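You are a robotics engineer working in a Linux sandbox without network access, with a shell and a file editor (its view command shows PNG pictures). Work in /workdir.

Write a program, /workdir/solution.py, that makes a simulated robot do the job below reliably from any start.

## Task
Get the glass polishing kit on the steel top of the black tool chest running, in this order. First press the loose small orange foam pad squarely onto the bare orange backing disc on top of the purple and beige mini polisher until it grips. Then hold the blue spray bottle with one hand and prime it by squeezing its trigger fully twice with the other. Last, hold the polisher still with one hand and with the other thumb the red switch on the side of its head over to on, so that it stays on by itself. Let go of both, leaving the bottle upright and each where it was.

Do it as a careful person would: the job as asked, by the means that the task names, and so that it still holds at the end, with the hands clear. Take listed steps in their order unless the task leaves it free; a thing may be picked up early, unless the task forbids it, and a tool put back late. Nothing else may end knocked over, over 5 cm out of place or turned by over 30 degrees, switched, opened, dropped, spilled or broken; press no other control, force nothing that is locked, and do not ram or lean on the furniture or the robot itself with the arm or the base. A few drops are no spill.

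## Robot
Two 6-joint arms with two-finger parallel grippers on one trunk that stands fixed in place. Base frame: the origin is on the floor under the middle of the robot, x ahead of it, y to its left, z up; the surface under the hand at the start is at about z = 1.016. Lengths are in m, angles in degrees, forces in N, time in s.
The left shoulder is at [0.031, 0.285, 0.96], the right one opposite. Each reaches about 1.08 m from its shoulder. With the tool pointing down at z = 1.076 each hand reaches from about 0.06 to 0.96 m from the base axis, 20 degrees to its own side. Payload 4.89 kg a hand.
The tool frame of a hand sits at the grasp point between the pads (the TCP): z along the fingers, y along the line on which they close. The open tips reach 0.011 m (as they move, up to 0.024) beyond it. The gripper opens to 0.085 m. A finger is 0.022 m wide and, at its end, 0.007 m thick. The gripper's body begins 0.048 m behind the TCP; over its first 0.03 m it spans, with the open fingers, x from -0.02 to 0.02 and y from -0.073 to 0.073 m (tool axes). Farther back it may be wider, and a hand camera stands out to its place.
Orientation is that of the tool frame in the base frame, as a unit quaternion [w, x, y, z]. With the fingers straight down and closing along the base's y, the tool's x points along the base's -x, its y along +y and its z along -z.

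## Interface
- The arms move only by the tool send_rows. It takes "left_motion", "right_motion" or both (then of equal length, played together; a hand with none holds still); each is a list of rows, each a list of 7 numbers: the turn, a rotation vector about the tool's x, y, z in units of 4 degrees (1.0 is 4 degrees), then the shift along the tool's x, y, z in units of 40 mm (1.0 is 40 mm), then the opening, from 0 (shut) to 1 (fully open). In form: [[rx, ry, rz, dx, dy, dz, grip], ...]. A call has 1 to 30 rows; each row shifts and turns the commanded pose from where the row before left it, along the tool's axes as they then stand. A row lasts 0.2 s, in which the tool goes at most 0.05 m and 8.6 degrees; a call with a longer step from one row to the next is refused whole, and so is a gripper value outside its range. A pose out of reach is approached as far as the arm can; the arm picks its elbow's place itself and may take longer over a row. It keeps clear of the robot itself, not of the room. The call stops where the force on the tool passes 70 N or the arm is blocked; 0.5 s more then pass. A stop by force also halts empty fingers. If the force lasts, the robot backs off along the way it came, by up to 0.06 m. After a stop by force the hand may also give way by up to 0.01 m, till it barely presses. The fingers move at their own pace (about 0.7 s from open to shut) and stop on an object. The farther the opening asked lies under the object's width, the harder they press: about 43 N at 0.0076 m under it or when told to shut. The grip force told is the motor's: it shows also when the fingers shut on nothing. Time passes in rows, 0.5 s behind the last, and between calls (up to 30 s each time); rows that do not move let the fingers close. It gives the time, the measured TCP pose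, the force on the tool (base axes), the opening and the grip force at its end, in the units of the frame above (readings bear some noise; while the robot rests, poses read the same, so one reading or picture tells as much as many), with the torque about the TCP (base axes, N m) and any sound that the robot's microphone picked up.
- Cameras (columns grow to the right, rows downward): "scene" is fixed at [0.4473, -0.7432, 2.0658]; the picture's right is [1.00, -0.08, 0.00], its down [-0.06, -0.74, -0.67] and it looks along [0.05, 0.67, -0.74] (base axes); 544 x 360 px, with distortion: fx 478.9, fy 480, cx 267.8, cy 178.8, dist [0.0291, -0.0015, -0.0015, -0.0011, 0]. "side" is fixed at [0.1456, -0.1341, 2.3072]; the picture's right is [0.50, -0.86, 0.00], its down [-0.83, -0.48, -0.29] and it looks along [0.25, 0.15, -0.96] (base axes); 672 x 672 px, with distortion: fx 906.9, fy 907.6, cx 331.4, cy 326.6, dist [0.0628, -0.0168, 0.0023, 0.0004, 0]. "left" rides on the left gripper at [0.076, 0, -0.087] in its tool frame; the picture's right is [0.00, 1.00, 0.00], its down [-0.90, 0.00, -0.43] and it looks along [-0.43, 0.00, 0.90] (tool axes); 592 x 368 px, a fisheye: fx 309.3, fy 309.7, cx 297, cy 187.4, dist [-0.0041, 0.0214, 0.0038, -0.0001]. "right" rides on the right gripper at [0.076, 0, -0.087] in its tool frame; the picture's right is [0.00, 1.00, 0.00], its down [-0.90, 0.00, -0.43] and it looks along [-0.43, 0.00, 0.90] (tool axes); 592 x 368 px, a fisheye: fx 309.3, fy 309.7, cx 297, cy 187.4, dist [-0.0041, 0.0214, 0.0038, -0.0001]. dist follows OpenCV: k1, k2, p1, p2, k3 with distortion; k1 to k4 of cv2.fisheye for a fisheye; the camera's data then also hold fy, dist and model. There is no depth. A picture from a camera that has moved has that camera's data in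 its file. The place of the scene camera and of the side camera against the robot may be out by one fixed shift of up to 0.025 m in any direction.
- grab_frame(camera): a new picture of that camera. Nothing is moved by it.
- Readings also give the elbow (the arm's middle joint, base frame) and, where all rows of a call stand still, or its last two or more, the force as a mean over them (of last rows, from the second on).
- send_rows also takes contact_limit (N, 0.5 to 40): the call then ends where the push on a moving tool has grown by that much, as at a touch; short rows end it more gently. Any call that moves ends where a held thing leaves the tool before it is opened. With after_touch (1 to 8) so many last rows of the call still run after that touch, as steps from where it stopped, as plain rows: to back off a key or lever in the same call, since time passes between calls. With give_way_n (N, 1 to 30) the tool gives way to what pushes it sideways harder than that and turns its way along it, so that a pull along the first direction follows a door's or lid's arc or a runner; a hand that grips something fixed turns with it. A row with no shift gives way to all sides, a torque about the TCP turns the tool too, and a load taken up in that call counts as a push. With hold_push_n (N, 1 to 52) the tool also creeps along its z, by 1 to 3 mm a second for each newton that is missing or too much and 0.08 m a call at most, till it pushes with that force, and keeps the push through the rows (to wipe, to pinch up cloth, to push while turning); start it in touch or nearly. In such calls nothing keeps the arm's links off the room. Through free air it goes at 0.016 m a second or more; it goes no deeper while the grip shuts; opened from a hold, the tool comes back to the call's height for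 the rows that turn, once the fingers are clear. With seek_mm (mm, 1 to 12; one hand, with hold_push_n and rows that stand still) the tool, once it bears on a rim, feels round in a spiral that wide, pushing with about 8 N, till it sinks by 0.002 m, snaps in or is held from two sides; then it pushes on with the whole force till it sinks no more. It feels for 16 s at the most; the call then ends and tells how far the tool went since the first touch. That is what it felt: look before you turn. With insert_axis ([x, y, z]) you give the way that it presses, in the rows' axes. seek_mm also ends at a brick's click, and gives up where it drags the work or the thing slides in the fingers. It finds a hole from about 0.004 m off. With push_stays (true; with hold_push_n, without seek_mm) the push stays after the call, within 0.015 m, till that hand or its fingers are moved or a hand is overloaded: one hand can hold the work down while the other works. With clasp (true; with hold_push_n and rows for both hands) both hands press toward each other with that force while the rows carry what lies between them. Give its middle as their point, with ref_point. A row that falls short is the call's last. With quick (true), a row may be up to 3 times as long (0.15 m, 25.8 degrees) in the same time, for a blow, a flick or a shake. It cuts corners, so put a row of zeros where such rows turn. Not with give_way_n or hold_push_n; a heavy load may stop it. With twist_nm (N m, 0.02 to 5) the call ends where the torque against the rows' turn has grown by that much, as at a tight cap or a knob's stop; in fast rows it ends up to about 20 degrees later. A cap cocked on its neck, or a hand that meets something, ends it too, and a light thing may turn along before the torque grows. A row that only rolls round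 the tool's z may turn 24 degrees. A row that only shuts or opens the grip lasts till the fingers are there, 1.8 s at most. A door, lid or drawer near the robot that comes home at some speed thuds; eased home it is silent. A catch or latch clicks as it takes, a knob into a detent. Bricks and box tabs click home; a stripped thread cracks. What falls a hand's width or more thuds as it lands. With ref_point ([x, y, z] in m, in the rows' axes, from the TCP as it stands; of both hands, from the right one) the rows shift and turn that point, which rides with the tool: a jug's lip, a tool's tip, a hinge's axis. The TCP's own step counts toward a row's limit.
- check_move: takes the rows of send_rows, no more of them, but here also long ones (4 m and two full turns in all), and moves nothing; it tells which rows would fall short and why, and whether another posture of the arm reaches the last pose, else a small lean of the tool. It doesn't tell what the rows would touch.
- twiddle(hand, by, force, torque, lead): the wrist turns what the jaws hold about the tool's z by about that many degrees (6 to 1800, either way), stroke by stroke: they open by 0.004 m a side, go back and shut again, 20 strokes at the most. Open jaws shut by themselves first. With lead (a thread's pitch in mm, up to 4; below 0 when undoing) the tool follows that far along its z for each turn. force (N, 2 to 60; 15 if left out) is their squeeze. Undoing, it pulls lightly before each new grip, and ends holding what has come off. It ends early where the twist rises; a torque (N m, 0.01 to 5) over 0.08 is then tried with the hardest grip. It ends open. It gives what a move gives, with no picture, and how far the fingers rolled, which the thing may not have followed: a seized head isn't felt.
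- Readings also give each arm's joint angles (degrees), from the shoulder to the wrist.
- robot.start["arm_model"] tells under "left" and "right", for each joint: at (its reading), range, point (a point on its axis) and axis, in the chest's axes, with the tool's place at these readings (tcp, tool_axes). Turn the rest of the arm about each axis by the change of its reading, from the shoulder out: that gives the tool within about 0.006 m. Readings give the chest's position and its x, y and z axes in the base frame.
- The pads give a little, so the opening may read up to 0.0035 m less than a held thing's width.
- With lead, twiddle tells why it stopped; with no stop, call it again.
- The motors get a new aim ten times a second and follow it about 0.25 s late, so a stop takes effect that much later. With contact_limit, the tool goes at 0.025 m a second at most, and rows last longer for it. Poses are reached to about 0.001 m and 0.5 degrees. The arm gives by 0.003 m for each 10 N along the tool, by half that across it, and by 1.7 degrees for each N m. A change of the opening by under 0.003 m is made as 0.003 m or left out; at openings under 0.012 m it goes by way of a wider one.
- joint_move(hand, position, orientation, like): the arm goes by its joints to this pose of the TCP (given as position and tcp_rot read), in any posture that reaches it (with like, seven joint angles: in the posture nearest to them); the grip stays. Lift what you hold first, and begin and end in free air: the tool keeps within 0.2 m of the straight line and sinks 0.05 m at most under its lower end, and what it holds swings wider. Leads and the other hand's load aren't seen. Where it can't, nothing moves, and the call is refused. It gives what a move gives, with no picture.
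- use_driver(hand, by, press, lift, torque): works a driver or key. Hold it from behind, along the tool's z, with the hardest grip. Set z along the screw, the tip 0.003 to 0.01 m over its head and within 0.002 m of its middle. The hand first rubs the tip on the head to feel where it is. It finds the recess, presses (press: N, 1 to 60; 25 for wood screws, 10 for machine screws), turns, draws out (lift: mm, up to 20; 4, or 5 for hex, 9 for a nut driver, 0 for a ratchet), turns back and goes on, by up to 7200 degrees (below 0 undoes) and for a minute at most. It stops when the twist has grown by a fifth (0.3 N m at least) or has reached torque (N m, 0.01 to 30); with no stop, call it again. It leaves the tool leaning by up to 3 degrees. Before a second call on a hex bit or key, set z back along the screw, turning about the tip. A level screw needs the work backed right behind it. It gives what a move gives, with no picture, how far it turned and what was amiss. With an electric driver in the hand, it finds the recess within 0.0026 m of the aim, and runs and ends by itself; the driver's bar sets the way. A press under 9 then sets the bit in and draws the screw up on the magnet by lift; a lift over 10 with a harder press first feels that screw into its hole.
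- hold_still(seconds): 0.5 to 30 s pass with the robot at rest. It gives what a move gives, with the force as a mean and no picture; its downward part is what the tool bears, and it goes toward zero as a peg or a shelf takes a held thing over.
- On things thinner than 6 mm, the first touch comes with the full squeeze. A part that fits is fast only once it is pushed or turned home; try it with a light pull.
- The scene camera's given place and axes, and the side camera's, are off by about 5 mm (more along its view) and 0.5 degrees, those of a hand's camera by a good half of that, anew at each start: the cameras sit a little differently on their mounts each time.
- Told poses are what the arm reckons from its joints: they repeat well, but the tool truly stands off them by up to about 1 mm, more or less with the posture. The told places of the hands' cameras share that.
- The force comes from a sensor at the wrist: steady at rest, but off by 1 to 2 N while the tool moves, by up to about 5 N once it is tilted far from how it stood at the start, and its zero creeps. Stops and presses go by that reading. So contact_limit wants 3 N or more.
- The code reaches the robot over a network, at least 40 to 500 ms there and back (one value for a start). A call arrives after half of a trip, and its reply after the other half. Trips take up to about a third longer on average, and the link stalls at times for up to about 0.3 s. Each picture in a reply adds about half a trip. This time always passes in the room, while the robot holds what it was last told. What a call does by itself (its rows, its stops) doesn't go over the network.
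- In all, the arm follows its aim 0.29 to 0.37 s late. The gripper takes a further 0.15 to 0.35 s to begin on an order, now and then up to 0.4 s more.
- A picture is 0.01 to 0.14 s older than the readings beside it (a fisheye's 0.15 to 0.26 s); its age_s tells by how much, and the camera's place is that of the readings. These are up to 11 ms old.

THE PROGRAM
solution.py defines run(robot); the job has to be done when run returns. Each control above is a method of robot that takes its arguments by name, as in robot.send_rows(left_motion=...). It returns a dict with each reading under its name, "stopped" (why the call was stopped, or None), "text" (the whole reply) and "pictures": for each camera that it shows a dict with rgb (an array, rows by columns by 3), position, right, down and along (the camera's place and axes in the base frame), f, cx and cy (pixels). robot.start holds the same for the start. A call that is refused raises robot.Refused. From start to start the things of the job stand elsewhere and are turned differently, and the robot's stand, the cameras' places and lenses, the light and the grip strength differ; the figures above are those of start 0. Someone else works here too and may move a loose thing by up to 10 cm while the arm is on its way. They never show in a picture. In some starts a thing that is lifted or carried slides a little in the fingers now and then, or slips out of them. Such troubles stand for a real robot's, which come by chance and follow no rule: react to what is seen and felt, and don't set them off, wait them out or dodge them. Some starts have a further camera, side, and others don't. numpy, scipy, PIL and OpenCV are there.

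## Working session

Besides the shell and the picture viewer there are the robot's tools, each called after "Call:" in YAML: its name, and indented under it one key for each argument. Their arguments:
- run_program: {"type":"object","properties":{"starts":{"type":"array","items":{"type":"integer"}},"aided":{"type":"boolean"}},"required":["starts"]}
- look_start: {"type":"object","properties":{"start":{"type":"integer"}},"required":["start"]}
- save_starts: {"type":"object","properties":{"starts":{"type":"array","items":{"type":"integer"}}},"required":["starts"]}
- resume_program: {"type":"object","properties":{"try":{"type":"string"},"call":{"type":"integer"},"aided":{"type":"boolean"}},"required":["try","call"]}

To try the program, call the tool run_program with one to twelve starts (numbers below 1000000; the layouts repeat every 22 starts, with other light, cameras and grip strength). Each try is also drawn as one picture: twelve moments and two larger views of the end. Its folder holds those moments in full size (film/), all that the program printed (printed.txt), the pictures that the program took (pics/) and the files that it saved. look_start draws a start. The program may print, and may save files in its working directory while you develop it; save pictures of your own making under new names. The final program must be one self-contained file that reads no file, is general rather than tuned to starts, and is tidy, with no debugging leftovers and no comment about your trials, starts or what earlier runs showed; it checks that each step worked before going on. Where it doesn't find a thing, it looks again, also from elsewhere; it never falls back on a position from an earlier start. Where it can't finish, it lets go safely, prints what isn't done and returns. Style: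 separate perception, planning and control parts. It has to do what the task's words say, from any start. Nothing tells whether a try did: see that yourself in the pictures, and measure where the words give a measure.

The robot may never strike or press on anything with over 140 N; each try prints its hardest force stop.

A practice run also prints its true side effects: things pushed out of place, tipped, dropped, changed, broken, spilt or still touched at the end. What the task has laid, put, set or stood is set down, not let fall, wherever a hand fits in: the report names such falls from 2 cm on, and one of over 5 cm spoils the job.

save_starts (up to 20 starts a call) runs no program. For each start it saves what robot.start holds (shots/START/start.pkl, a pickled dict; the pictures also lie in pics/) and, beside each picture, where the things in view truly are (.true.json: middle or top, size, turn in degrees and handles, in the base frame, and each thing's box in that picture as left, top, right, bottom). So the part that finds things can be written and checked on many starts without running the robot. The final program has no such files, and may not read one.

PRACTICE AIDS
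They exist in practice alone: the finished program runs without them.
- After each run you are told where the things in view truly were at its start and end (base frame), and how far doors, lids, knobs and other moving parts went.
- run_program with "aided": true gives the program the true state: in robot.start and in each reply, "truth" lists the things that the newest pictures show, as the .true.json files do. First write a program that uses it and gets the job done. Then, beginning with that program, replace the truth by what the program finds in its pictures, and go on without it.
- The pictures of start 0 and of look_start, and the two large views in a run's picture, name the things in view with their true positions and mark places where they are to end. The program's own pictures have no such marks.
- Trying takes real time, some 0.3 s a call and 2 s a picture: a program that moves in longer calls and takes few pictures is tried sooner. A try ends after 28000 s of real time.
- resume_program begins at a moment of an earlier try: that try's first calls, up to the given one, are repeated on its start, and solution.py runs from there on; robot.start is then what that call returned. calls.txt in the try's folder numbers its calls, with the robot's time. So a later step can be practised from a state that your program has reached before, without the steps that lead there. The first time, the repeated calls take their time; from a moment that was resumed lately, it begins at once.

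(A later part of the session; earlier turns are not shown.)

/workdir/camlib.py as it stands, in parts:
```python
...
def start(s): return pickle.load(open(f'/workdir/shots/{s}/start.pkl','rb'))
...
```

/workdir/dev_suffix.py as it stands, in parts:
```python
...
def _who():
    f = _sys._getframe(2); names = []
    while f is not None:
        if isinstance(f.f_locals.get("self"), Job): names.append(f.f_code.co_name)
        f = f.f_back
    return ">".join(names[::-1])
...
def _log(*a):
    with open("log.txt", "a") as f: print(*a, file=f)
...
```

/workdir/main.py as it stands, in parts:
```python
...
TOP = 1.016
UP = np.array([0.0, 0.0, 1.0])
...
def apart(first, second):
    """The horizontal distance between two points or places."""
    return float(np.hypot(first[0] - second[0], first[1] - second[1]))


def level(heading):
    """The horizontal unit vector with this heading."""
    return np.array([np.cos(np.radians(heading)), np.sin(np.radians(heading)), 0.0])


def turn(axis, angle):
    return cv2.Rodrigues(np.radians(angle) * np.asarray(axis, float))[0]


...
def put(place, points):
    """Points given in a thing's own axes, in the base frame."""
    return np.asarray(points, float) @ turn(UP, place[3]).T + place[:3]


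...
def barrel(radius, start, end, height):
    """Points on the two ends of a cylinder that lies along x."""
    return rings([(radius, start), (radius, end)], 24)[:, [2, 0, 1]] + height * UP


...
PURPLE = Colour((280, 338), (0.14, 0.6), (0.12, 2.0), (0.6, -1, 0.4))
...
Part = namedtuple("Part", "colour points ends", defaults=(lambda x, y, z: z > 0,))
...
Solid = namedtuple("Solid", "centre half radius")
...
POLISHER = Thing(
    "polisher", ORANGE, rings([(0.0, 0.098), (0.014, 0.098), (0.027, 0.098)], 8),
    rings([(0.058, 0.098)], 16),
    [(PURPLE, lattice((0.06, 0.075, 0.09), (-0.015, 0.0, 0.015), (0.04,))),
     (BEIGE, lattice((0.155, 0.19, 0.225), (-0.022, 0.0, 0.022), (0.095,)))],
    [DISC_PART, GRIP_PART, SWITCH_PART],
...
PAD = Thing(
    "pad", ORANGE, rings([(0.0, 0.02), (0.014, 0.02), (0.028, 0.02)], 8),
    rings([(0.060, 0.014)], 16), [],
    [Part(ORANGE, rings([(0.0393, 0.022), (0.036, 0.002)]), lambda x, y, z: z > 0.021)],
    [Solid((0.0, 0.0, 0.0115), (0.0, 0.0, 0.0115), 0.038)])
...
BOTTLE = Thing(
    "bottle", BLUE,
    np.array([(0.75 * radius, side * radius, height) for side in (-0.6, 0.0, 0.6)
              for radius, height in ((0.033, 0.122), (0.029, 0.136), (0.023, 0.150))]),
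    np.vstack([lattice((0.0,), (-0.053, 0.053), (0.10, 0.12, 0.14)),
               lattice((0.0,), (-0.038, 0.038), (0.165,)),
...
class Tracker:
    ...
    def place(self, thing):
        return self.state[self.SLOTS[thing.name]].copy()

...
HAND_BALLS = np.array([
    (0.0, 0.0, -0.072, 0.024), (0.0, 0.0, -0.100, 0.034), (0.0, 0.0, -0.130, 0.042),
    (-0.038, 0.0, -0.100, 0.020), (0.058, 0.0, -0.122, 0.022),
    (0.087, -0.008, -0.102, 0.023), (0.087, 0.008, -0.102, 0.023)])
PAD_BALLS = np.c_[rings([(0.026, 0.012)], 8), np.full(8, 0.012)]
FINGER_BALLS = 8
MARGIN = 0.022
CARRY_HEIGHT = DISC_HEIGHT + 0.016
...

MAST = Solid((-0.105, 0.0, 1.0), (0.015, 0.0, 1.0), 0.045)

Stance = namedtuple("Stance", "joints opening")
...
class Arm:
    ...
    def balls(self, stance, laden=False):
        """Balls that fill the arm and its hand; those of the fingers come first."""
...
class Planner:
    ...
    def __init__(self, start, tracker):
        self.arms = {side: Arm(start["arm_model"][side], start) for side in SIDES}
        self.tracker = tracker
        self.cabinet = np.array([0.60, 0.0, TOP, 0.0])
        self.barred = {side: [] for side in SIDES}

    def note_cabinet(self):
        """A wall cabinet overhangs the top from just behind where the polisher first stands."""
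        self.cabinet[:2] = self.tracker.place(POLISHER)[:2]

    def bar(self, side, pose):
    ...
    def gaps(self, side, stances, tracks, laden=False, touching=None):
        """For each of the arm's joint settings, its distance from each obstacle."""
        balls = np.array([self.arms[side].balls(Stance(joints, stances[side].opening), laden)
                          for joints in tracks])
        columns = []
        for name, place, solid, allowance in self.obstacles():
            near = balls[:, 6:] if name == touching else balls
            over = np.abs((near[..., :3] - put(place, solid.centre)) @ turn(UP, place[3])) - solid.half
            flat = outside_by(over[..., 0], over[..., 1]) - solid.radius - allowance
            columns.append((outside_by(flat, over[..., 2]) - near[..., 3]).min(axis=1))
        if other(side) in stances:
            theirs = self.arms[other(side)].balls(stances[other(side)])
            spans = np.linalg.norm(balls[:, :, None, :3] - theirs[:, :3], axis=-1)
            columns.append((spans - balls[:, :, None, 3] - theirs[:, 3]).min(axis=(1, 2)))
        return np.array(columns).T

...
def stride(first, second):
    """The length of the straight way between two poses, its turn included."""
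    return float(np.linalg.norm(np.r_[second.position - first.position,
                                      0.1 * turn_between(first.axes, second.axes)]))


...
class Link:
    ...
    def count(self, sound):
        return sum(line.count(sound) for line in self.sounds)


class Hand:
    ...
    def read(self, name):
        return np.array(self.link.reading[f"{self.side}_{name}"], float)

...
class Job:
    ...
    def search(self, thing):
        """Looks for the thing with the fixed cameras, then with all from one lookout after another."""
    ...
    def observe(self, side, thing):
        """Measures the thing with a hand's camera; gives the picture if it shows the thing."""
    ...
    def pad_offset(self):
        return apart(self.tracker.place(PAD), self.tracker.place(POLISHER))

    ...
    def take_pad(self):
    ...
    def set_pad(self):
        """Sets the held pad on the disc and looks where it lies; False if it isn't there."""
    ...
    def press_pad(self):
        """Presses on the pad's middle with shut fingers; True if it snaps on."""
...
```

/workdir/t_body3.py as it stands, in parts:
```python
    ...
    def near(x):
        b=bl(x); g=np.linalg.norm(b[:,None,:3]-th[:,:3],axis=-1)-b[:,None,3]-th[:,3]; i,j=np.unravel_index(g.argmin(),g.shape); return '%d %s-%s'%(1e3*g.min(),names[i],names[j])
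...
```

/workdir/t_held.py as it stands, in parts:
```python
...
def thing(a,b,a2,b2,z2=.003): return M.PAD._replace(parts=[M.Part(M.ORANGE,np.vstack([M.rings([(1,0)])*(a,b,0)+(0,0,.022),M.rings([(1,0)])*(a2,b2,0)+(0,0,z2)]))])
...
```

```bash
cd /workdir && sed -n 1,75p runs/018_start22014/log.txt | cut -c1-260
```

```text
   LOCATE polisher [ 0.6921 -0.0721  1.016  92.    ]
   LOCATE bottle [  0.5942   0.124    1.016  280.    ]
   LOCATE pad [ 0.8397 -0.2116  1.016   0.    ]
#1 t3.0 survey left n3  p[0.3723 0.1102 1.326 ] f[-0.3  0.2 -0.7] w0.0853 g0.0  
#2 t4.5 survey right n4  p[ 0.4336 -0.1915  1.3054] f[0.2 0.4 0.1] w0.0853 g0.0  
#3 t6.5 survey>close_in>attain>go left n6  p[0.5399 0.1496 1.296 ] f[-0.6 -0.7 -0.4] w0.0853 g0.1  
   SEE #4 left bottle/2 seen[  0.6095   0.1387   1.0144 279.353 ] shown[0.97 0.66] -> [  0.6079   0.1385   1.016  279.3623] sd[3.6 3.1 0.7 0.9] cam[-0.8  0.1 -1.4]
#5 t8.3 survey>close_in>attain>go left n3  p[0.5535 0.1639 1.2966] f[-0.5 -0.8 -0.4] w0.0853 g0.0  
   SEE #6 left bottle/2 seen[  0.6093   0.1385   1.0144 279.6557] shown[0.97 0.59] -> [  0.6079   0.1384   1.016  279.5153] sd[3.5 3.1 0.7 0.6] cam[-0.8  0.2 -1.6]
#7 t11.0 survey>reach>attain>go left n8  p[0.3598 0.3299 1.3264] f[-0.2  0.2 -0.3] w0.0853 g0.1  
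#8 t14.4 survey>close_in>attain>go right n13  p[ 0.692  -0.0717  1.1673] f[ 0.2 -0.1  0.1] w0.0853 g0.0  
   SEE #9 right polisher/3 seen[ 0.7011 -0.0745  1.0123 88.5421] shown[1.   0.   0.94] -> [ 0.7006 -0.0755  1.0159 88.5391] sd[3.  3.2 0.7 1.2] cam[ 0.4  0.6 -3.1]
#10 t18.2 survey>close_in>attain>go right n13  p[ 0.7006 -0.076   1.1669] f[0.  0.  0.1] w0.0853 g0.1  
   SEE #11 right polisher/3 seen[ 0.6943 -0.0737  1.0126 90.1502] shown[1.   0.92 0.9 ] -> [ 0.6982 -0.0704  1.0159 89.7286] sd[0.8 0.8 0.7 0.6] cam[ 3.4  4.7 -1.3]
#12 t20.7 fit_pad>take_pad>close_in>attain>go right n7  p[ 0.8222 -0.2119  1.1131] f[0.5 0.6 0.5] w0.0853 g0.1  
   SEE #13 right pad/1 seen[ 0.8545 -0.204   1.012   3.2908] shown[1.] -> [ 0.8572 -0.2007  1.016   3.1327] sd[1.4 1.1 0.7 6.7] cam[ 3.4  4.7 -1.4]
#14 t22.4 fit_pad>take_pad>close_in>attain>go right n3  p[ 0.8388 -0.2006  1.1126] f[0.2 0.6 0.3] w0.0853 g0.0  
   SEE #15 right pad/1 seen[ 0.8547 -0.2038  1.0116  2.1064] shown[1.] -> [ 0.8573 -0.2006  1.016   2.5984] sd[1.2 1.  0.7 4.6] cam[ 3.4  4.7 -1.5]
#16 t24.4 fit_pad>take_pad>close_in>attain>go right n4  p[ 0.8492 -0.2005  1.0673] f[0.3 0.3 0.9] w0.0853 g0.0  
   SEE #17 right pad/1 seen[ 0.856  -0.2038  1.0113  0.5702] shown[0.98] -> [ 0.8577 -0.2005  1.0159  1.7962] sd[1.1 0.9 0.6 3.6] cam[ 3.4  4.7 -1.6]
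#18 t26.0 fit_pad>take_pad>reach>attain>go right n3  p[ 0.8502 -0.2     1.0642] f[0.2 0.3 0.8] w0.0853 g0.1  
#19 t28.5 fit_pad>take_pad right n8 {'contact_limit': 4.0} p[ 0.8553 -0.2002  1.0395] f[0.5 0.4 0.6] w0.0853 g0.0  
#20 t30.0 fit_pad>take_pad right n1  p[ 0.8547 -0.1999  1.0429] f[-1.2  0.5  5.8] w0.0544 g12.1  
#21 t31.7 fit_pad>set_pad>lay_pad>carry>go right n7  p[ 0.8557 -0.2006  1.1541] f[ 0.   0.5 -0.1] w0.0500 g0.1 stopped in row 7 (right hand): the held thing left the tool; the commanded pose is now the measured one 
#22 t32.7 fit_pad>set_pad>lay_pad>carry>holds_pad right n1  p[ 0.8553 -0.2004  1.1544] f[0.1 0.5 0. ] w0.0504 g0.1  
#23 t34.3 fit_pad>set_pad right n1  p[ 0.8553 -0.2004  1.1544] f[0.3 0.4 0.2] w0.0853 g0.0  
#24 t35.7 fit_pad>set_pad right n3  p[ 0.8551 -0.2002  1.1811] f[0.1 0.3 0.6] w0.0853 g0.2  
#25 t37.9 fit_pad>set_pad>reach>attain>go right n7  p[ 0.6985 -0.0704  1.168 ] f[ 0.1  0.4 -0.1] w0.0853 g0.0  
   MISS #26 right pad expected [ 0.6946 -0.0738  1.1114 89.7311]
#27 t39.6 fit_pad>set_pad>close_in>attain>go right n3  p[ 0.6984 -0.0704  1.1681] f[0.3 0.  0. ] w0.0853 g0.1  
   SEE #28 right polisher/3 seen[ 0.6943 -0.0737  1.0126 90.1282] shown[1.   0.88 0.94] -> [ 0.6981 -0.0703  1.0159 89.8993] sd[0.7 0.7 0.6 0.5] cam[ 3.4  4.8 -1.6]
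   LOCATE pad [ 0.8549 -0.2109  1.016   0.    ]
#31 t42.2 fit_pad>set_pad>search>reach>attain>go left n3  p[0.3598 0.3299 1.3263] f[-0.6  0.3 -0.3] w0.0853 g0.1  
#32 t45.4 fit_pad>set_pad>search>reach>attain>go right n12  p[ 0.36   -0.28    1.3057] f[0.3 0.3 0. ] w0.0853 g0.0  
   LOCATE pad [ 0.837  -0.2119  1.016   0.    ]
#37 t50.5 fit_pad>take_pad>close_in>attain>go right n14  p[ 0.8197 -0.212   1.1137] f[0.3 0.2 0.5] w0.0853 g0.1  
   SEE #38 right pad/1 seen[ 0.8538 -0.2036  1.0124 -1.218 ] shown[1.] -> [ 0.8569 -0.2002  1.0161 -1.168 ] sd[1.4 1.  0.7 6.7] cam[ 3.4  4.7 -1.5]
#39 t52.3 fit_pad>take_pad>close_in>attain>go right n3  p[ 0.8393 -0.2008  1.1136] f[0.5 0.6 0.6] w0.0853 g0.1  
   SEE #40 right pad/1 seen[ 0.8534 -0.2039  1.0119 -0.7588] shown[1.] -> [ 0.8565 -0.2004  1.0161 -0.9453] sd[1.1 0.9 0.6 4.6] cam[ 3.4  4.7 -1.5]
#41 t54.2 fit_pad>take_pad>close_in>attain>go right n4  p[ 0.8488 -0.2007  1.0678] f[0.2 0.  0.8] w0.0853 g0.1  
   SEE #42 right pad/1 seen[ 0.8552 -0.2037  1.011  -2.7735] shown[0.98] -> [ 0.8569 -0.2003  1.016  -1.6679] sd[1.  0.8 0.6 3.5] cam[ 3.4  4.8 -1.6]
#43 t55.9 fit_pad>take_pad>reach>attain>go right n3  p[ 0.8501 -0.2005  1.0649] f[0.  0.2 0.8] w0.0853 g0.1  
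#44 t58.3 fit_pad>take_pad right n8 {'contact_limit': 4.0} p[ 0.8554 -0.2005  1.0404] f[0.3 0.3 0.6] w0.0853 g0.1  
#45 t59.9 fit_pad>take_pad right n1  p[ 0.8547 -0.2007  1.0443] f[-1.5  1.1  8.2] w0.0544 g12.5  
#46 t62.1 fit_pad>set_pad>lay_pad>carry>go right n7  p[ 0.8554 -0.2008  1.155 ] f[-0.1  0.2  0.1] w0.0533 g12.5  
#47 t64.1 fit_pad>set_pad>lay_pad>sight_disc>carry>go right n6  p[ 0.7807 -0.1413  1.1557] f[ 0.1  0.6 -0.2] w0.0533 g12.6  
   SEE #48 right polisher/3 seen[ 0.6953 -0.074   1.0118 89.4584] shown[1. 0. 0.] -> [ 0.6981 -0.0703  1.0159 89.8971] sd[0.7 0.7 0.6 0.5] cam[ 3.4  4.7 -1.7]
   INHAND [-0.  -0.1  0. ]
#49 t67.1 fit_pad>set_pad>lay_pad>carry>go right n9  p[ 0.6971 -0.0708  1.1554] f[-0.1  0.3  0.3] w0.0533 g11.9  
#50 t70.1 fit_pad>set_pad>lay_pad right n17 {'contact_limit': 3.0} p[ 0.6963 -0.0704  1.1436] f[0.6 0.5 1.1] w0.0533 g13.2 stopped in row 12 (right hand): TOUCH 
#51 t71.7 fit_pad>set_pad right n1  p[ 0.6963 -0.0704  1.1436] f[0.8 0.3 0.4] w0.0853 g0.1  
#52 t73.1 fit_pad>set_pad right n3  p[ 0.6968 -0.0703  1.1707] f[0.1 0.3 0.1] w0.0853 g0.0  
#53 t74.7 fit_pad>set_pad>reach>attain>go right n4  p[ 0.6988 -0.0707  1.1681] f[ 0.3  0.2 -0.1] w0.0853 g0.1  
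   SEE #54 right pad/1 seen[ 0.6946 -0.0737  1.1112 90.5154] shown[1.] -> [ 0.6981 -0.0703  1.1149 90.5022] sd[1.1 1.  0.7 4.6] cam[ 3.4  4.7 -1.7]
#55 t76.5 fit_pad>press_pad right n3  p[ 0.6988 -0.0708  1.1693] f[ 0.5 -0.3  0.2] w0.0853 g0.1  
#56 t78.7 fit_pad>press_pad right n1  p[ 0.6987 -0.0708  1.1693] f[ 0.4 -0.2  0. ] w0.0000 g24.0  
#57 t83.1 fit_pad>press_pad right n28 {'contact_limit': 22.0} p[ 0.6984 -0.0709  1.1604] f[ 0.9 -0.4  1.3] w0.0000 g27.4 stopped in row 19 (right hand): TOUCH ['snap']
#58 t84.5 fit_pad>press_pad right n3  p[ 0.6986 -0.0699  1.1697] f[-0.3 -0.3 -0.2] w0.0000 g23.9  
#59 t86.5 fit_pad>press_pad right n1  p[ 0.6987 -0.0699  1.1696] f[ 0.  -0.2  0.1] w0.0853 g0.0  
   SEE #60 right pad/1 seen[ 0.6942 -0.0737  1.1099 91.3235] shown[1.] -> [ 0.6977 -0.0702  1.1148 90.9236] sd[0.9 0.8 0.6 3.2] cam[ 3.4  4.8 -1.8]
#61 t90.1 prime_bottle>reach>attain>go right n12  p[ 0.3615 -0.2803  1.3085] f[ 0.6  0.5 -0.3] w0.0853 g0.3  
#62 t91.5 prime_bottle>reach>attain>go right n3  p[ 0.3601 -0.28    1.3066] f[ 0.5  0.  -0.2] w0.0853 g0.0  
#63 t93.9 prime_bottle>hold>close_in>attain>go left n8  p[0.553  0.1623 1.2965] f[-0.3 -0.5 -0.2] w0.0853 g0.0  
   SEE #64 left bottle/2 seen[  0.6097   0.1387   1.014  279.6908] shown[0.97 0.62] -> [  0.608    0.1385   1.016  279.5744] sd[3.5 3.1 0.7 0.5] cam[-0.8  0.3 -1.8]
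#65 t96.9 prime_bottle>hold>close_in>attain>go left n9  p[0.5355 0.126  1.1488] f[-0.7 -1.1 -0.2] w0.0853 g0.1  
   SEE #66 left bottle/2 seen[  0.6083   0.1397   1.0157 280.2714] shown[0.88 0.75] -> [  0.6074   0.1382   1.0159 279.657 ] sd[1.1 2.5 0.7 0.5] cam[-1.3  0.  -1.9]
#67 t98.6 prime_bottle>hold>attain>go left n3  p[0.5396 0.1257 1.1461] f[-0.7 -1.4 -0.6] w0.0853 g0.1  
#68 t103.0 prime_bottle>hold left n18 {'contact_limit': 5.0} p[0.6038 0.1366 1.1093] f[-0.9 -1.4  0. ] w0.0853 g0.1  
#69 t104.6 prime_bottle>hold left n1  p[0.6037 0.1365 1.1094] f[-1.1 -1.7  0.1] w0.0698 g33.9  
#70 t108.6 prime_bottle>aim_at>attain>go right n16  p[0.6301 0.0068 1.2538] f[ 0.4 -2.6  1.7] w0.0853 g0.1  
   SEE #71 right bottle/2 seen[  0.6072   0.1406   1.0092 274.2446] shown[1. 0.] -> [  0.605    0.1375   1.0156 279.5513] sd[0.9 1.6 0.6 2. ] cam[ 3.1  5.  -1.8]
#72 t110.6 prime_bottle>attain>go right n4  p[0.6225 0.0332 1.1848] f[ 0.9 -2.3  1.8] w0.0853 g0.1  
#73 t112.5 prime_bottle right n1  p[0.6225 0.0331 1.1849] f[ 1.  -2.4  2. ] w0.0000 g23.3  
#74 t113.9 prime_bottle right n3  p[0.6197 0.0481 1.1851] f[ 0.5 -2.8  1.4] w0.0000 g23.3  
#75 t116.9 prime_bottle>squeeze_trigger right n11 {'contact_limit': 26.0} p[0.6156 0.0783 1.1839] f[  1.7 -11.9   1.6] w0.0000 g29.0  ['click']
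```

```bash
cd /workdir && cat > t_jump.py <<'EOF'
import re,glob,sys,numpy as np
for f in sorted(glob.glob('runs/*/log.txt')+glob.glob('runs/*/printed.txt')):
    last={}
    for l in open(f):
        m=re.search(r'SEE (?:#\d+ )?(\w+) (\w+)\S* seen\[(.*?)\].*-> \[(.*?)\]',l)
        if m:
            p=np.array(m.group(4).split(),float); k=m.group(2)
            if k in last and abs(p[2]-last[k][2])<0.03 and np.hypot(*(p-last[k])[:2])>0.012: print(f,k,last[k],p)
            last[k]=p
        m=re.search(r'LOCATE (\w+) \[(.*?)\]',l)
        if m and m.group(1) not in last:
            last['L'+m.group(1)]=np.array(m.group(2).split(),float)
    for k in ('pad','bottle','polisher'):
        pass
EOF
python3 t_jump.py; cat runs/018_start22014/calls.txt | head -20; cat tools_list.py | head -30
```

```text
runs/008_start13/log.txt bottle [5.981000e-01 1.360000e-01 1.016100e+00 2.826779e+02] [6.793000e-01 1.376000e-01 1.016200e+00 2.670453e+02]
runs/008_start13/log.txt bottle [6.793000e-01 1.376000e-01 1.016200e+00 2.670453e+02] [5.967000e-01 1.369000e-01 1.016100e+00 2.835951e+02]
runs/008_start13/log.txt bottle [5.988000e-01 1.362000e-01 1.015500e+00 2.834059e+02] [6.770000e-01 1.429000e-01 1.016200e+00 2.677916e+02]
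runs/013_start22000/log.txt pad [ 0.7608 -0.1999  1.0159 -0.0478] [ 0.6829 -0.1407  1.0159  0.8874]
runs/013_start22002/log.txt pad [ 0.8098 -0.1502  1.016  -0.6252] [ 0.7858 -0.1321  1.016  -1.9131]
1 3.0 s send_rows
2 4.5 s send_rows
3 6.5 s send_rows
4 6.8 s grab_frame
5 8.3 s send_rows
6 8.4 s grab_frame
7 11.0 s send_rows
8 14.4 s send_rows
9 14.6 s grab_frame
10 18.2 s send_rows
11 18.3 s grab_frame
12 20.7 s send_rows
13 20.9 s grab_frame
14 22.4 s send_rows
15 22.6 s grab_frame
16 24.4 s send_rows
17 24.5 s grab_frame
18 26.0 s send_rows
19 28.5 s send_rows
20 30.0 s send_rows
import pickle, json, glob, numpy as np
for s in range(22):
    d=pickle.load(open(f'shots/{s}/start.pkl','rb'))
    th={}
    for f in glob.glob(f'shots/{s}/pics/*.true.json'):
        for t in json.load(open(f))['things']: th[t['name']]=t
    print(s, list(d['pictures']), d['left_position'], d['right_position'], d['chest position'])
    for n in sorted(th):
        t=th[n]
        if n in('chest lock knob','pack charge button','mini polisher speed dial','battery pack two'): continue
        print('    ',n,t['centre'],t.get('yaw'),t.get('size'),t.get('foot_top_z'), t.get('handles'), t.get('now'))
print(d.keys()); print(d['text']); print(d['arm_model']); print({k:v for k,v in d['pictures']['left'].items() if k!='rgb'})
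```

```bash
cd /workdir && cat > t_jump.py <<'EOF'
import re,glob,sys,numpy as np
for f in sorted(glob.glob('runs/*/log.txt')):
    loc={};seen={}
    for l in open(f):
        m=re.search(r'SEE (?:#\d+ )?(\w+) (\w+)\S* seen\[(.*?)\].*-> \[(.*?)\]',l)
        if m:
            seen.setdefault(m.group(2),np.array(m.group(4).split(),float))
        m=re.search(r'LOCATE (\w+) \[(.*?)\]',l)
        if m: loc.setdefault(m.group(1),np.array(m.group(2).split(),float))
    d={k:round(1e3*float(np.hypot(*(loc[k]-seen[k])[:2]))) for k in loc if k in seen}
    if d and max(d.values())>28: print(f,d)
EOF
python3 t_jump.py; ls runs/*/log.txt | wc -l; cat shots/0/pics/*scene.true.json | python3 -c "
import json,sys
for t in json.load(sys.stdin)['things']: print(t['name'],t.get('centre'),t.get('size'))"
```

```text
runs/018_start22009/log.txt {'polisher': 16, 'bottle': 10, 'pad': 31}
56
mini polisher backing plate [0.6, -0.07, 1.108] None
glass cleaner spray bottle [0.468, 0.251, 1.128] [0.085, 0.07, 0.224]
spray trigger [0.44, 0.231, 1.192] None
mini polisher [0.6, 0.03, 1.058] [0.291, 0.076, 0.084]
mini polisher switch [0.559, -0.07, 1.046] None
pack charge button [0.588, 0.151, 1.12] None
chest key [0.47, -0.259, 1.02] [0.008, 0.024, 0.043]
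battery pack two [0.6, 0.121, 1.088] [0.104, 0.074, 0.056]
mini polisher speed dial [0.6, 0.191, 1.038] None
chest lock knob [0.379, -0.035, 0.947] None
small cutting pad [0.76, -0.2, 1.027] [0.077, 0.075, 0.023]
```

View /workdir/runs/018_start22014/film.png

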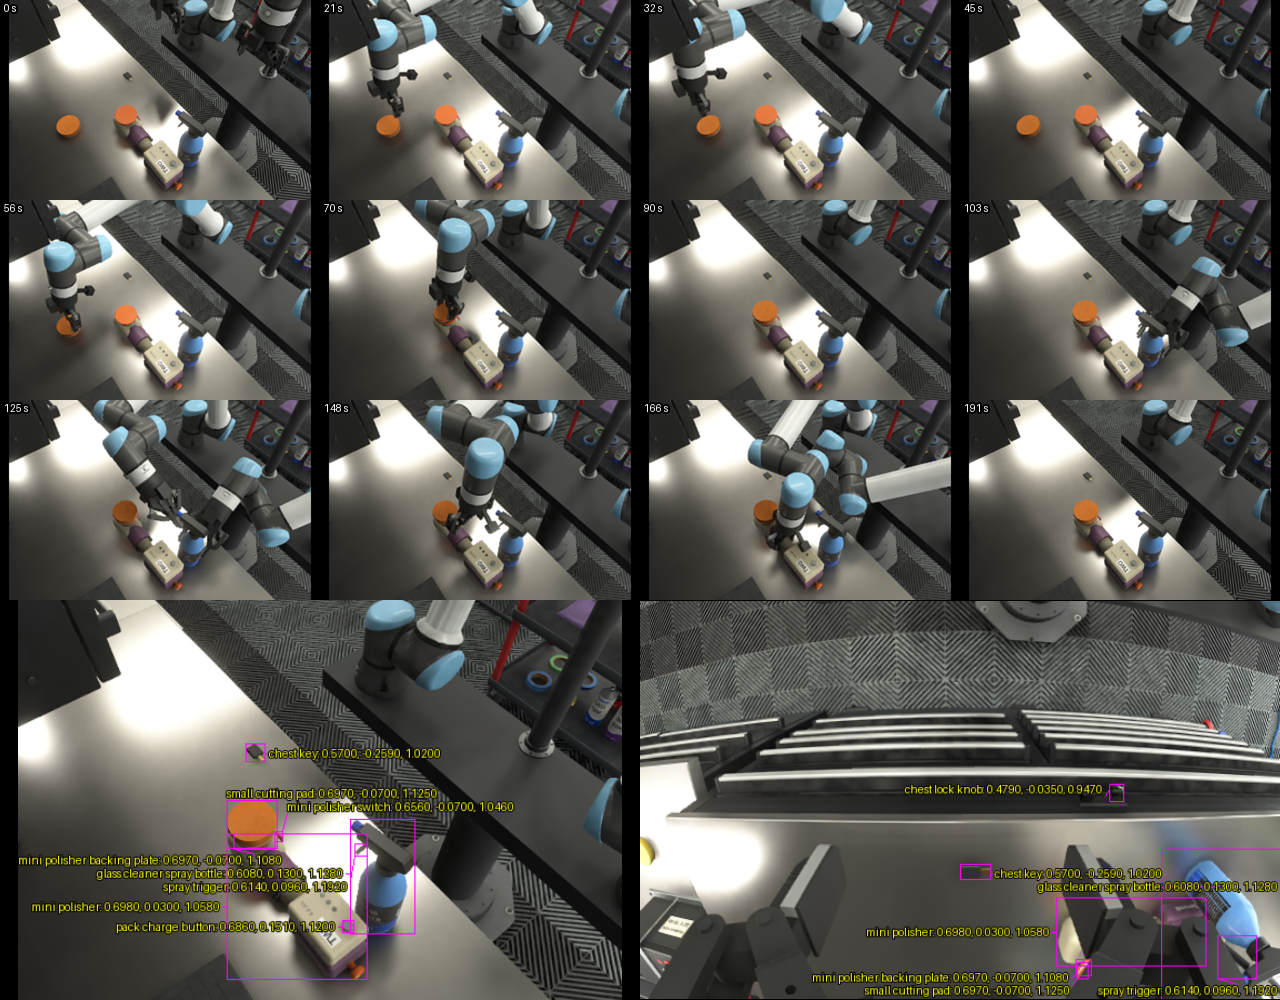

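```bash
cd /workdir && cp main.py main_v5.py && awk 'length>100{print FILENAME": "FNR": "length": "$0}' main.py; python3 - <<'EOF'
import ast,collections,re
src=open('/workdir/main.py').read()
t=ast.parse(src)
defs=set()
for n in ast.walk(t):
    if isinstance(n,(ast.FunctionDef,ast.ClassDef)): defs.add(n.name)
for n in t.body:
    if isinstance(n,ast.Assign):
        for x in n.targets:
            if isinstance(x,ast.Name): defs.add(x.id)
for d in sorted(defs):
    c=len(re.findall(r'\b'+d+r'\b',src))
    if c<2: print('unused',d)
EOF
python3 -m pyflakes main.py 2>&1 | head; cat plan_all.sh; cat t_plan.py | head -60
```

```text
main.py: 151: 101: GRIP_PART = Part(PURPLE, barrel(0.0305, 0.040, 0.098, 0.030), lambda x, y, z: abs(x - 0.068) < 0.018)
main.py: 298: 102:     peaks = [tuple(peak) for peak in np.argwhere((smooth == maximum_filter(smooth, 7)) & (fit > 0.3))]
main.py: 401: 101:     """The thing's fit at its expected place or a clear one around it, whichever is best, or None."""
main.py: 598: 103:         hand = np.vstack([finger[:3], finger[:3] * (1, -1, 1, 1), finger[3], finger[3] * (1, -1, 1, 1),
main.py: 624: 102:         found = [("top", np.array([0.85, 0.0, TOP, 0.0]), Solid((0, 0, -0.5), (0.5, 0.9, 0.5), 0), 0),
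main.py: 639: 103:             over = np.abs((near[..., :3] - put(place, solid.centre)) @ turn(UP, place[3])) - solid.half
main.py: 697: 104:             out, back = (np.linalg.norm(tools - end.position, axis=1)[:, None] for end in (start, goal))
main.py: 723: 101:                     heapq.heappush(queue, (spent + stride(pose, goal), next(order), spent, way + [k],
main.py: 991: 103:         """Looks for the thing with the fixed cameras, then with all from one lookout after another."""
main.py: 1050: 102:             if self.take_pad() and self.set_pad() and self.pad_offset() < 0.0017 and self.press_pad():
main.py: 1249: 102:         if self.observe("left", BOTTLE) is None or apart(held_at, self.tracker.place(BOTTLE)) > 0.006:
unused FINGER_BALLS
unused run
python3.13: No module named pyflakes
#!/bin/bash
cd /workdir; python t_plan.py $(seq 0 2 21) > /tmp/plan0.txt 2>&1 & python t_plan.py $(seq 1 2 21) > /tmp/plan1.txt 2>&1; wait; cat /tmp/plan0.txt /tmp/plan1.txt
import main as M, camlib as C, numpy as np, time, sys, cv2
from scipy.spatial.transform import Rotation
from t_spot import true_places
np.set_printoptions(precision=3,suppress=True,linewidth=200)
class Fake:
    class Refused(Exception): pass
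    def __init__(s,d):
        s.start=d; s.r=dict(d); s.arm={h:M.Arm(d['arm_model'][h],d) for h in M.SIDES}; s.q={h:s.arm[h].rest.copy() for h in M.SIDES}
        s.aim={}; s.t=0; s.trace=[]
        for h in M.SIDES:
            w,x,y,z=d[h+'_tcp_rot']; s.aim[h]=M.Pose(np.array(d[h+'_position']),Rotation.from_quat([x,y,z,w]).as_matrix())
    def send_rows(s,contact_limit=None,**k):
        (name,rows),=k.items(); h=name[:-7]; r=s.r=dict(s.r); r['stopped']=None; r['text']=''; assert len(rows)<=30
        if contact_limit==3.0: rows=rows[:10]; r['stopped']='x'
        if contact_limit==22.0: rows=rows[:10]; r['stopped']='x'; r['text']='heard: snap'
        if contact_limit==26.0: r['stopped']='x'; r['text']='heard: click'
        if contact_limit==10.0: r['text']='heard: click'
        for row in rows:
            p,R=s.aim[h]; assert np.linalg.norm(row[:3])*4<8.6 and np.linalg.norm(row[3:6])*.04<.05 and 0<=row[6]<=1
            s.aim[h]=M.Pose(p+R@np.array(row[3:6])*.04,R@cv2.Rodrigues(np.radians(np.array(row[:3])*4))[0])
            q=s.arm[h].solve(s.q[h],s.aim[h]); assert q is not None,'ik'; s.q[h]=q; s.t+=.2
        s.t+=.8; o=rows[-1][6]*.085; r[h+'_width']=o if o>.08 or o==0 else o+(.002 if abs(o-.050)<1e-4 else .009); r[h+'_finger_force']=0 if o>.08 else 30
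        r[h+'_position']=s.aim[h].position; x,y,z,w=Rotation.from_matrix(s.aim[h].axes).as_quat(); r[h+'_tcp_rot']=[w,x,y,z]; r[h+'_joint angles']=np.insert(s.q[h],2,0)
        return r
def desc(p):
    z=p.axes[:,2]; return 'az%4.0f dip%3.0f'%(np.degrees(np.arctan2(z[1],z[0])),np.degrees(np.arcsin(-z[2])))+' cam%+.0f'%p.axes[1,0]
def trial(s,T,verbose=False):
    f=Fake(C.start(s)); J=M.Job(f); log=[]
    def find(th,views): J.tracker.reset(th,T[th.name],.015); return True
    def observe(side,th):
        pl=T[th.name] if th is not M.PAD or J.tracker.place(th)[2]<M.TOP+.05 else T['polisher']+(0,0,.099,0)
        J.tracker.reset(th,pl,.001,1); return 1
    M.held_pad_shift=lambda v,p:np.zeros(3); J.tracker.apparent=lambda v,p:p; J.find=find; J.observe=observe; J.running=lambda s:True; J.link.view=lambda c:None
    route=J.planner.route; choose=J.planner.choose; picks={}
    def route2(side,st,goal,laden=False):
        t0=time.time(); c=route(side,st,goal,laden); dt=time.time()-t0
        if c is None: log.append(('NOWAY',side,goal.position,desc(goal))); return c
        tr=[st[side].joints]
        for k in c: tr+=J.planner.arms[side].follow(tr[-1],k)
        g=J.planner.gaps(side,st,tr,laden); names=[o[0] for o in J.planner.obstacles()]+['arm']; j=g.min(0).argmin()
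        log.append((side,len(c),len(tr),names[j],round(1e3*g[:,j].min()),round(1e3*min(g[0,j],g[-1,j])),round(dt,1),goal.position)); return c
    def choose2(side,options,opening,thing,run_up,stances=None,sequel=None):
        ch=choose(side,options,opening,thing,run_up,stances,sequel); p=ch.pose; st={**(stances or {}),side:M.Stance(None,opening)}
        g=J.planner.gaps(side,st,[J.planner.posture(side,p),J.planner.posture(side,M.backed(p,run_up))],touching=thing.name).min(0); names=[o[0] for o in J.planner.obstacles()]+['arm']
        picks[side,thing.name,opening]=desc(p)+' '+' '.join('%s %d'%(n[:4],1e3*v) for n,v in zip(names,g) if v<.02); return ch
    J.planner.route=route2; J.planner.choose=choose2; t0=time.time(); msg='ok'
    try:
        ph=J.planner.polisher_holder
        def ph2():
            r=ph(); [picks.pop(k) for k in list(picks) if k[1]=='polisher']; return r
        J.planner.polisher_holder=ph2
        for st in (J.survey,J.fit_pad,J.prime_bottle,J.switch_on,J.withdraw): st()
    except (M.Unfinished,AssertionError) as e: msg='FAIL %s %r'%(st.__name__,e)
    print(s,msg,'sim %.0f cpu %.0f'%(f.t,time.time()-t0),'bottle',T['bottle']-T['polisher']*(1,1,1,0))
    print('    ',' | '.join('%s-%s %s'%(k[0][0],k[1][:3],v) for k,v in picks.items() if verbose or k[1]!='pad'))
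    for l in log:
        if verbose or l[0]=='NOWAY' or l[4]<min(15,l[5]-3): print('       ',l)
    return msg
if __name__=='__main__':
    for s in map(int,sys.argv[1:]): trial(s,true_places(C.truth(s)),len(sys.argv)==2)
```

```bash
cd /workdir && python3 - <<'EOF'
p='main.py'; s=open(p).read()
def rep(a,b):
    global s
    assert s.count(a)==1,(s.count(a),a)
    s=s.replace(a,b)
rep('''GRIP_PART = Part(PURPLE, barrel(0.0305, 0.040, 0.098, 0.030), lambda x, y, z: abs(x - 0.068) < 0.018)''',
'''GRIP_PART = Part(PURPLE, barrel(0.0305, 0.040, 0.098, 0.030),
                 lambda x, y, z: abs(x - 0.068) < 0.018)''')
rep('''    peaks = [tuple(peak) for peak in np.argwhere((smooth == maximum_filter(smooth, 7)) & (fit > 0.3))]
''','''    peaks = map(tuple, np.argwhere((smooth == maximum_filter(smooth, 7)) & (fit > 0.3)))
''')
rep('''    """The thing's fit at its expected place or a clear one around it, whichever is best, or None."""''',
'''    """The better of the thing's fit at its expected place and a clear fit around it, or None."""''')
rep('''        hand = np.vstack([finger[:3], finger[:3] * (1, -1, 1, 1), finger[3], finger[3] * (1, -1, 1, 1),
                          HAND_BALLS] + [PAD_BALLS] * laden)
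''','''        twin = finger * (1, -1, 1, 1)
        hand = np.vstack([finger[:3], twin[:3], finger[3], twin[3], HAND_BALLS]
                         + [PAD_BALLS] * laden)
''')
rep('''FINGER_BALLS = 8
''','''FINGER_BALLS = 6
''')
rep('''            near = balls[:, 6:] if name == touching else balls
            over = np.abs((near[..., :3] - put(place, solid.centre)) @ turn(UP, place[3])) - solid.half
''','''            near = balls[:, FINGER_BALLS:] if name == touching else balls
            offsets = (near[..., :3] - put(place, solid.centre)) @ turn(UP, place[3])
            over = np.abs(offsets) - solid.half
''')
rep('''MAST = Solid((-0.105, 0.0, 1.0), (0.015, 0.0, 1.0), 0.045)
''','''# The steel top and the robot's mast in the base frame, and the wall cabinet from the polisher.
STEEL_TOP = Solid((0.85, 0.0, TOP - 0.5), (0.5, 0.9, 0.5), 0.0)
MAST = Solid((-0.105, 0.0, 1.0), (0.015, 0.0, 1.0), 0.045)
CABINET = Solid((0.36, -0.45, 0.974), (0.3, 0.5, 0.5), 0.0)
''')
rep('''        self.cabinet = np.array([0.60, 0.0, TOP, 0.0])
''','''        self.room = [("top", np.zeros(4), STEEL_TOP, 0.0), ("mast", np.zeros(4), MAST, 0.0)]
''')
rep('''        self.cabinet[:2] = self.tracker.place(POLISHER)[:2]
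''','''        place = np.r_[self.tracker.place(POLISHER)[:2], TOP, 0.0]
        self.room.append(("cabinet", place, CABINET, 0.0))
''')
rep('''        found = [("top", np.array([0.85, 0.0, TOP, 0.0]), Solid((0, 0, -0.5), (0.5, 0.9, 0.5), 0), 0),
                 ("cabinet", self.cabinet, Solid((0.36, -0.45, 0.974), (0.3, 0.5, 0.5), 0), 0),
                 ("mast", np.zeros(4), MAST, 0)]
''','''        found = list(self.room)
''')
rep('''            out, back = (np.linalg.norm(tools - end.position, axis=1)[:, None] for end in (start, goal))
''','''            out, back = (np.linalg.norm(tools - end.position, axis=1, keepdims=True)
                         for end in (start, goal))
''')
rep('''                    heapq.heappush(queue, (spent + stride(pose, goal), next(order), spent, way + [k],
                                           joints, False))
''','''                    heapq.heappush(queue, (spent + stride(pose, goal), next(order), spent,
                                           way + [k], joints, False))
''')
rep('''        """Looks for the thing with the fixed cameras, then with all from one lookout after another."""''',
'''        """Looks for the thing with the fixed cameras, then with all of them from each lookout."""''')
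rep('''            if self.take_pad() and self.set_pad() and self.pad_offset() < 0.0017 and self.press_pad():
                break
''','''            centred = self.take_pad() and self.set_pad() and self.pad_offset() < 0.0017
            if centred and self.press_pad():
                break
''')
rep('''        if self.observe("left", BOTTLE) is None or apart(held_at, self.tracker.place(BOTTLE)) > 0.006:
''','''        seen = self.observe("left", BOTTLE) is not None
        if not seen or apart(held_at, self.tracker.place(BOTTLE)) > 0.006:
''')
open(p,'w').write(s)
EOF
awk 'length>100{print FILENAME": "FNR": "length": "$0}' main.py; time ./plan_all.sh | cut -c1-220
```

```text
0 ok sim 122 cpu 3 bottle [ -0.126   0.325   0.    215.   ]
     l-bot az -55 dip 30 cam+0 bott 6 bott 17 | r-bot az  35 dip 30 cam-0  | l-pol az   0 dip 55 cam+0 arm 17 | r-pol az -90 dip 80 cam-1 poli 11 poli 11
2 ok sim 122 cpu 4 bottle [ -0.1     0.307   0.    285.   ]
     l-bot az  15 dip 30 cam-0 bott 6 bott 17 | r-bot az 105 dip 30 cam-0  | l-pol az   0 dip 55 cam+0 arm 16 | r-pol az -32 dip 81 cam+1 poli 8 poli 19 poli 8
4 ok sim 122 cpu 3 bottle [ -0.17    0.242   0.    287.   ]
     l-bot az   2 dip 30 cam-0 bott 6 bott 17 | r-bot az 107 dip 30 cam-0  | r-pol az  15 dip 55 cam-0  | l-pol az -90 dip 80 cam-1 poli 11 poli 11
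6 ok sim 122 cpu 4 bottle [ -0.104   0.239   0.    245.   ]
     l-bot az -25 dip 30 cam+0 bott 6 bott 17 | r-bot az  65 dip 30 cam-0  | r-pol az  15 dip 55 cam-0  | l-pol az-128 dip 77 cam-1 poli 10 poli 9 bott 2
8 ok sim 119 cpu 3 bottle [ -0.112   0.306   0.    260.   ]
     l-bot az -10 dip 30 cam+0 bott 6 bott 17 | r-bot az  80 dip 30 cam-0  | l-pol az   0 dip 48 cam+0 top 18 arm 12 | r-pol az -90 dip 80 cam-1 poli 11 poli 11
10 ok sim 122 cpu 4 bottle [ -0.133   0.342   0.    237.   ]
     l-bot az -33 dip 30 cam+0 bott 6 bott 17 | r-bot az  57 dip 30 cam-0  | l-pol az   0 dip 48 cam+0 top 18 arm 13 | r-pol az -90 dip 80 cam-1 poli 11 poli 11
12 ok sim 121 cpu 3 bottle [ -0.03    0.435   0.    256.   ]
     l-bot az -14 dip 30 cam+0 bott 6 bott 17 | r-bot az  76 dip 30 cam-0  | r-pol az  15 dip 55 cam-0  | l-pol az -90 dip 80 cam-1 poli 11 poli 11
14 ok sim 124 cpu 4 bottle [ -0.093   0.207   0.    280.   ]
     l-bot az  10 dip 30 cam-0 bott 6 bott 17 | r-bot az 100 dip 36 cam-1 poli 17 | l-pol az   0 dip 48 cam+0 top 18 arm 15 | r-pol az -32 dip 81 cam+1 poli 8 poli 19 poli 8 bott 17 bott 17
16 ok sim 119 cpu 4 bottle [ -0.128   0.306   0.    235.   ]
     l-bot az -50 dip 30 cam+0 bott 6 bott 17 | r-bot az  55 dip 30 cam-0  | l-pol az   8 dip 55 cam-0  | r-pol az -90 dip 85 cam+1 poli 10 poli 19 poli 7
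18 ok sim 123 cpu 4 bottle [ -0.05   0.36   0.   279.  ]
     l-bot az   9 dip 30 cam-0 bott 6 bott 17 | r-bot az  99 dip 30 cam-0  | l-pol az   0 dip 48 cam+0 top 18 arm 15 | r-pol az -32 dip 81 cam+1 poli 8 poli 19 poli 8
20 ok sim 122 cpu 4 bottle [ -0.131   0.264   0.    228.   ]
     l-bot az -42 dip 30 cam+0 bott 6 bott 17 | r-bot az  48 dip 30 cam-0  | l-pol az   8 dip 48 cam-0 top 18 arm 17 | r-pol az -90 dip 85 cam+1 poli 10 poli 19 poli 7
1 ok sim 123 cpu 3 bottle [  0.035   0.438   0.    272.   ]
     l-bot az   2 dip 30 cam-0 bott 6 bott 17 | r-bot az  82 dip 30 cam-0 poli 16 | r-pol az  15 dip 55 cam-0  | l-pol az -90 dip 80 cam-1 poli 11 poli 11
3 ok sim 120 cpu 5 bottle [ -0.14    0.282   0.    230.   ]
     l-bot az -40 dip 30 cam+0 bott 6 bott 17 | r-bot az  50 dip 30 cam-0  | l-pol az   0 dip 48 cam+0 top 18 bott 13 arm 13 | r-pol az -90 dip 80 cam-1 poli 11 poli 11
5 ok sim 120 cpu 4 bottle [ -0.126   0.277   0.    227.   ]
     l-bot az -43 dip 30 cam+0 mast 16 bott 6 bott 17 | r-bot az  47 dip 30 cam-0  | l-pol az   8 dip 48 cam-0 top 18 arm 19 | r-pol az -90 dip 80 cam-1 poli 11 poli 11
7 ok sim 121 cpu 3 bottle [ -0.061   0.391   0.    269.   ]
     l-bot az  -1 dip 30 cam+0 bott 6 bott 17 | r-bot az  89 dip 30 cam-0  | l-pol az   0 dip 48 cam+0 top 18 arm 13 | r-pol az -90 dip 80 cam-1 poli 11 poli 11
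9 ok sim 120 cpu 3 bottle [ -0.039   0.432   0.    269.   ]
     l-bot az  -1 dip 30 cam+0 bott 6 bott 17 | r-bot az  89 dip 30 cam-0 poli 15 | r-pol az  15 dip 55 cam-0  | l-pol az -90 dip 80 cam-1 poli 11 poli 11
11 ok sim 120 cpu 3 bottle [ -0.171   0.305   0.    273.   ]
     l-bot az   3 dip 30 cam-0 bott 6 bott 17 | r-bot az  93 dip 30 cam-0  | l-pol az   8 dip 48 cam-0 top 18 arm 19 | r-pol az -90 dip 80 cam-1 poli 11 poli 11
13 ok sim 125 cpu 4 bottle [ -0.101   0.205   0.    282.   ]
     l-bot az  12 dip 30 cam-0 bott 6 bott 17 | r-bot az 102 dip 36 cam-1 poli 16 | l-pol az   0 dip 48 cam+0 top 18 arm 15 | r-pol az -32 dip 81 cam+1 poli 8 poli 19 poli 8
15 ok sim 122 cpu 5 bottle [ -0.114   0.348   0.    252.   ]
     l-bot az -18 dip 30 cam+0 bott 6 bott 17 | r-bot az  72 dip 30 cam-0  | l-pol az -15 dip 48 cam+0 top 18 | r-pol az -52 dip 77 cam-1 poli 10 poli 8
17 ok sim 120 cpu 4 bottle [ -0.061   0.346   0.    258.   ]
     l-bot az -12 dip 30 cam+0 bott 6 bott 17 | r-bot az  78 dip 30 cam-0  | l-pol az   0 dip 55 cam+0 arm 19 | r-pol az -90 dip 85 cam+1 poli 10 poli 19 poli 7
19 ok sim 122 cpu 3 bottle [ -0.134   0.338   0.    262.   ]
     l-bot az  -8 dip 30 cam+0 bott 6 bott 17 | r-bot az  82 dip 30 cam-0  | l-pol az   0 dip 55 cam+0 arm 19 | r-pol az -90 dip 85 cam+1 poli 10 poli 19 poli 7
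21 ok sim 120 cpu 2 bottle [  0.028   0.401   0.    284.   ]
     l-bot az  14 dip 30 cam-0 bott 6 bott 17 | r-bot az 104 dip 30 cam-0  | r-pol az  15 dip 55 cam-0  | l-pol az -90 dip 80 cam-1 poli 11 poli 11
real	0m40.487s
user	1m17.577s
sys	0m0.612s
```

```bash
cd /workdir && cat > probe_move.py <<'EOF'


# ---- development: pretend that things have been moved by shifting the estimates ----
_rng = {}
def _shift_estimate(job, thing, size):
    rng = _rng["r"]
    d = size * level(rng.uniform(0, 360))
    job.tracker.state[job.tracker.SLOTS[thing.name]][:3] += d
    _log("   FAKE MOVE", thing.name, d)
_init = Job.__init__
def init(self, robot):
    _init(self, robot)
    _rng["r"] = r = np.random.default_rng(int(np.asarray(robot.start["pictures"]["scene"]["rgb"], np.int64).sum()))
    _rng["when"] = {"pad": r.integers(2), "bottle": r.integers(2), "polisher": r.integers(3)}
    _log("   PLAN", _rng["when"])
Job.__init__ = init
def _due(name, k):
    if _rng["when"].get(name) == k:
        del _rng["when"][name]
        return True
_close_in = Job.close_in
def close_in(self, side, thing, stations):
    who = _who()
    if thing is PAD:
        if _due("pad", 0): _shift_estimate(self, thing, 0.10)
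        def second(station=stations[1]):
            if _due("pad", 1): _shift_estimate(self, thing, 0.07)
            return station()
        stations = [stations[0], second]
    if thing is BOTTLE and _due("bottle", int("prime_bottle" in who)): _shift_estimate(self, thing, 0.10)
    if thing is POLISHER and _due("polisher", 0): _shift_estimate(self, thing, 0.10)
    return _close_in(self, side, thing, stations)
Job.close_in = close_in
_sight = Job.sight_disc
def sight_disc(self, hang):
    if _due("polisher", 1): _shift_estimate(self, POLISHER, 0.07)
    return _sight(self, hang)
Job.sight_disc = sight_disc
_switch = Job.switch_on
def switch_on(self):
    if _due("polisher", 2): _shift_estimate(self, POLISHER, 0.06)
    return _switch(self)
Job.switch_on = switch_on
EOF
cat main.py dev_suffix.py probe_move.py > solution.py && python3 -c "import solution" && echo ok
```

```text
ok
```

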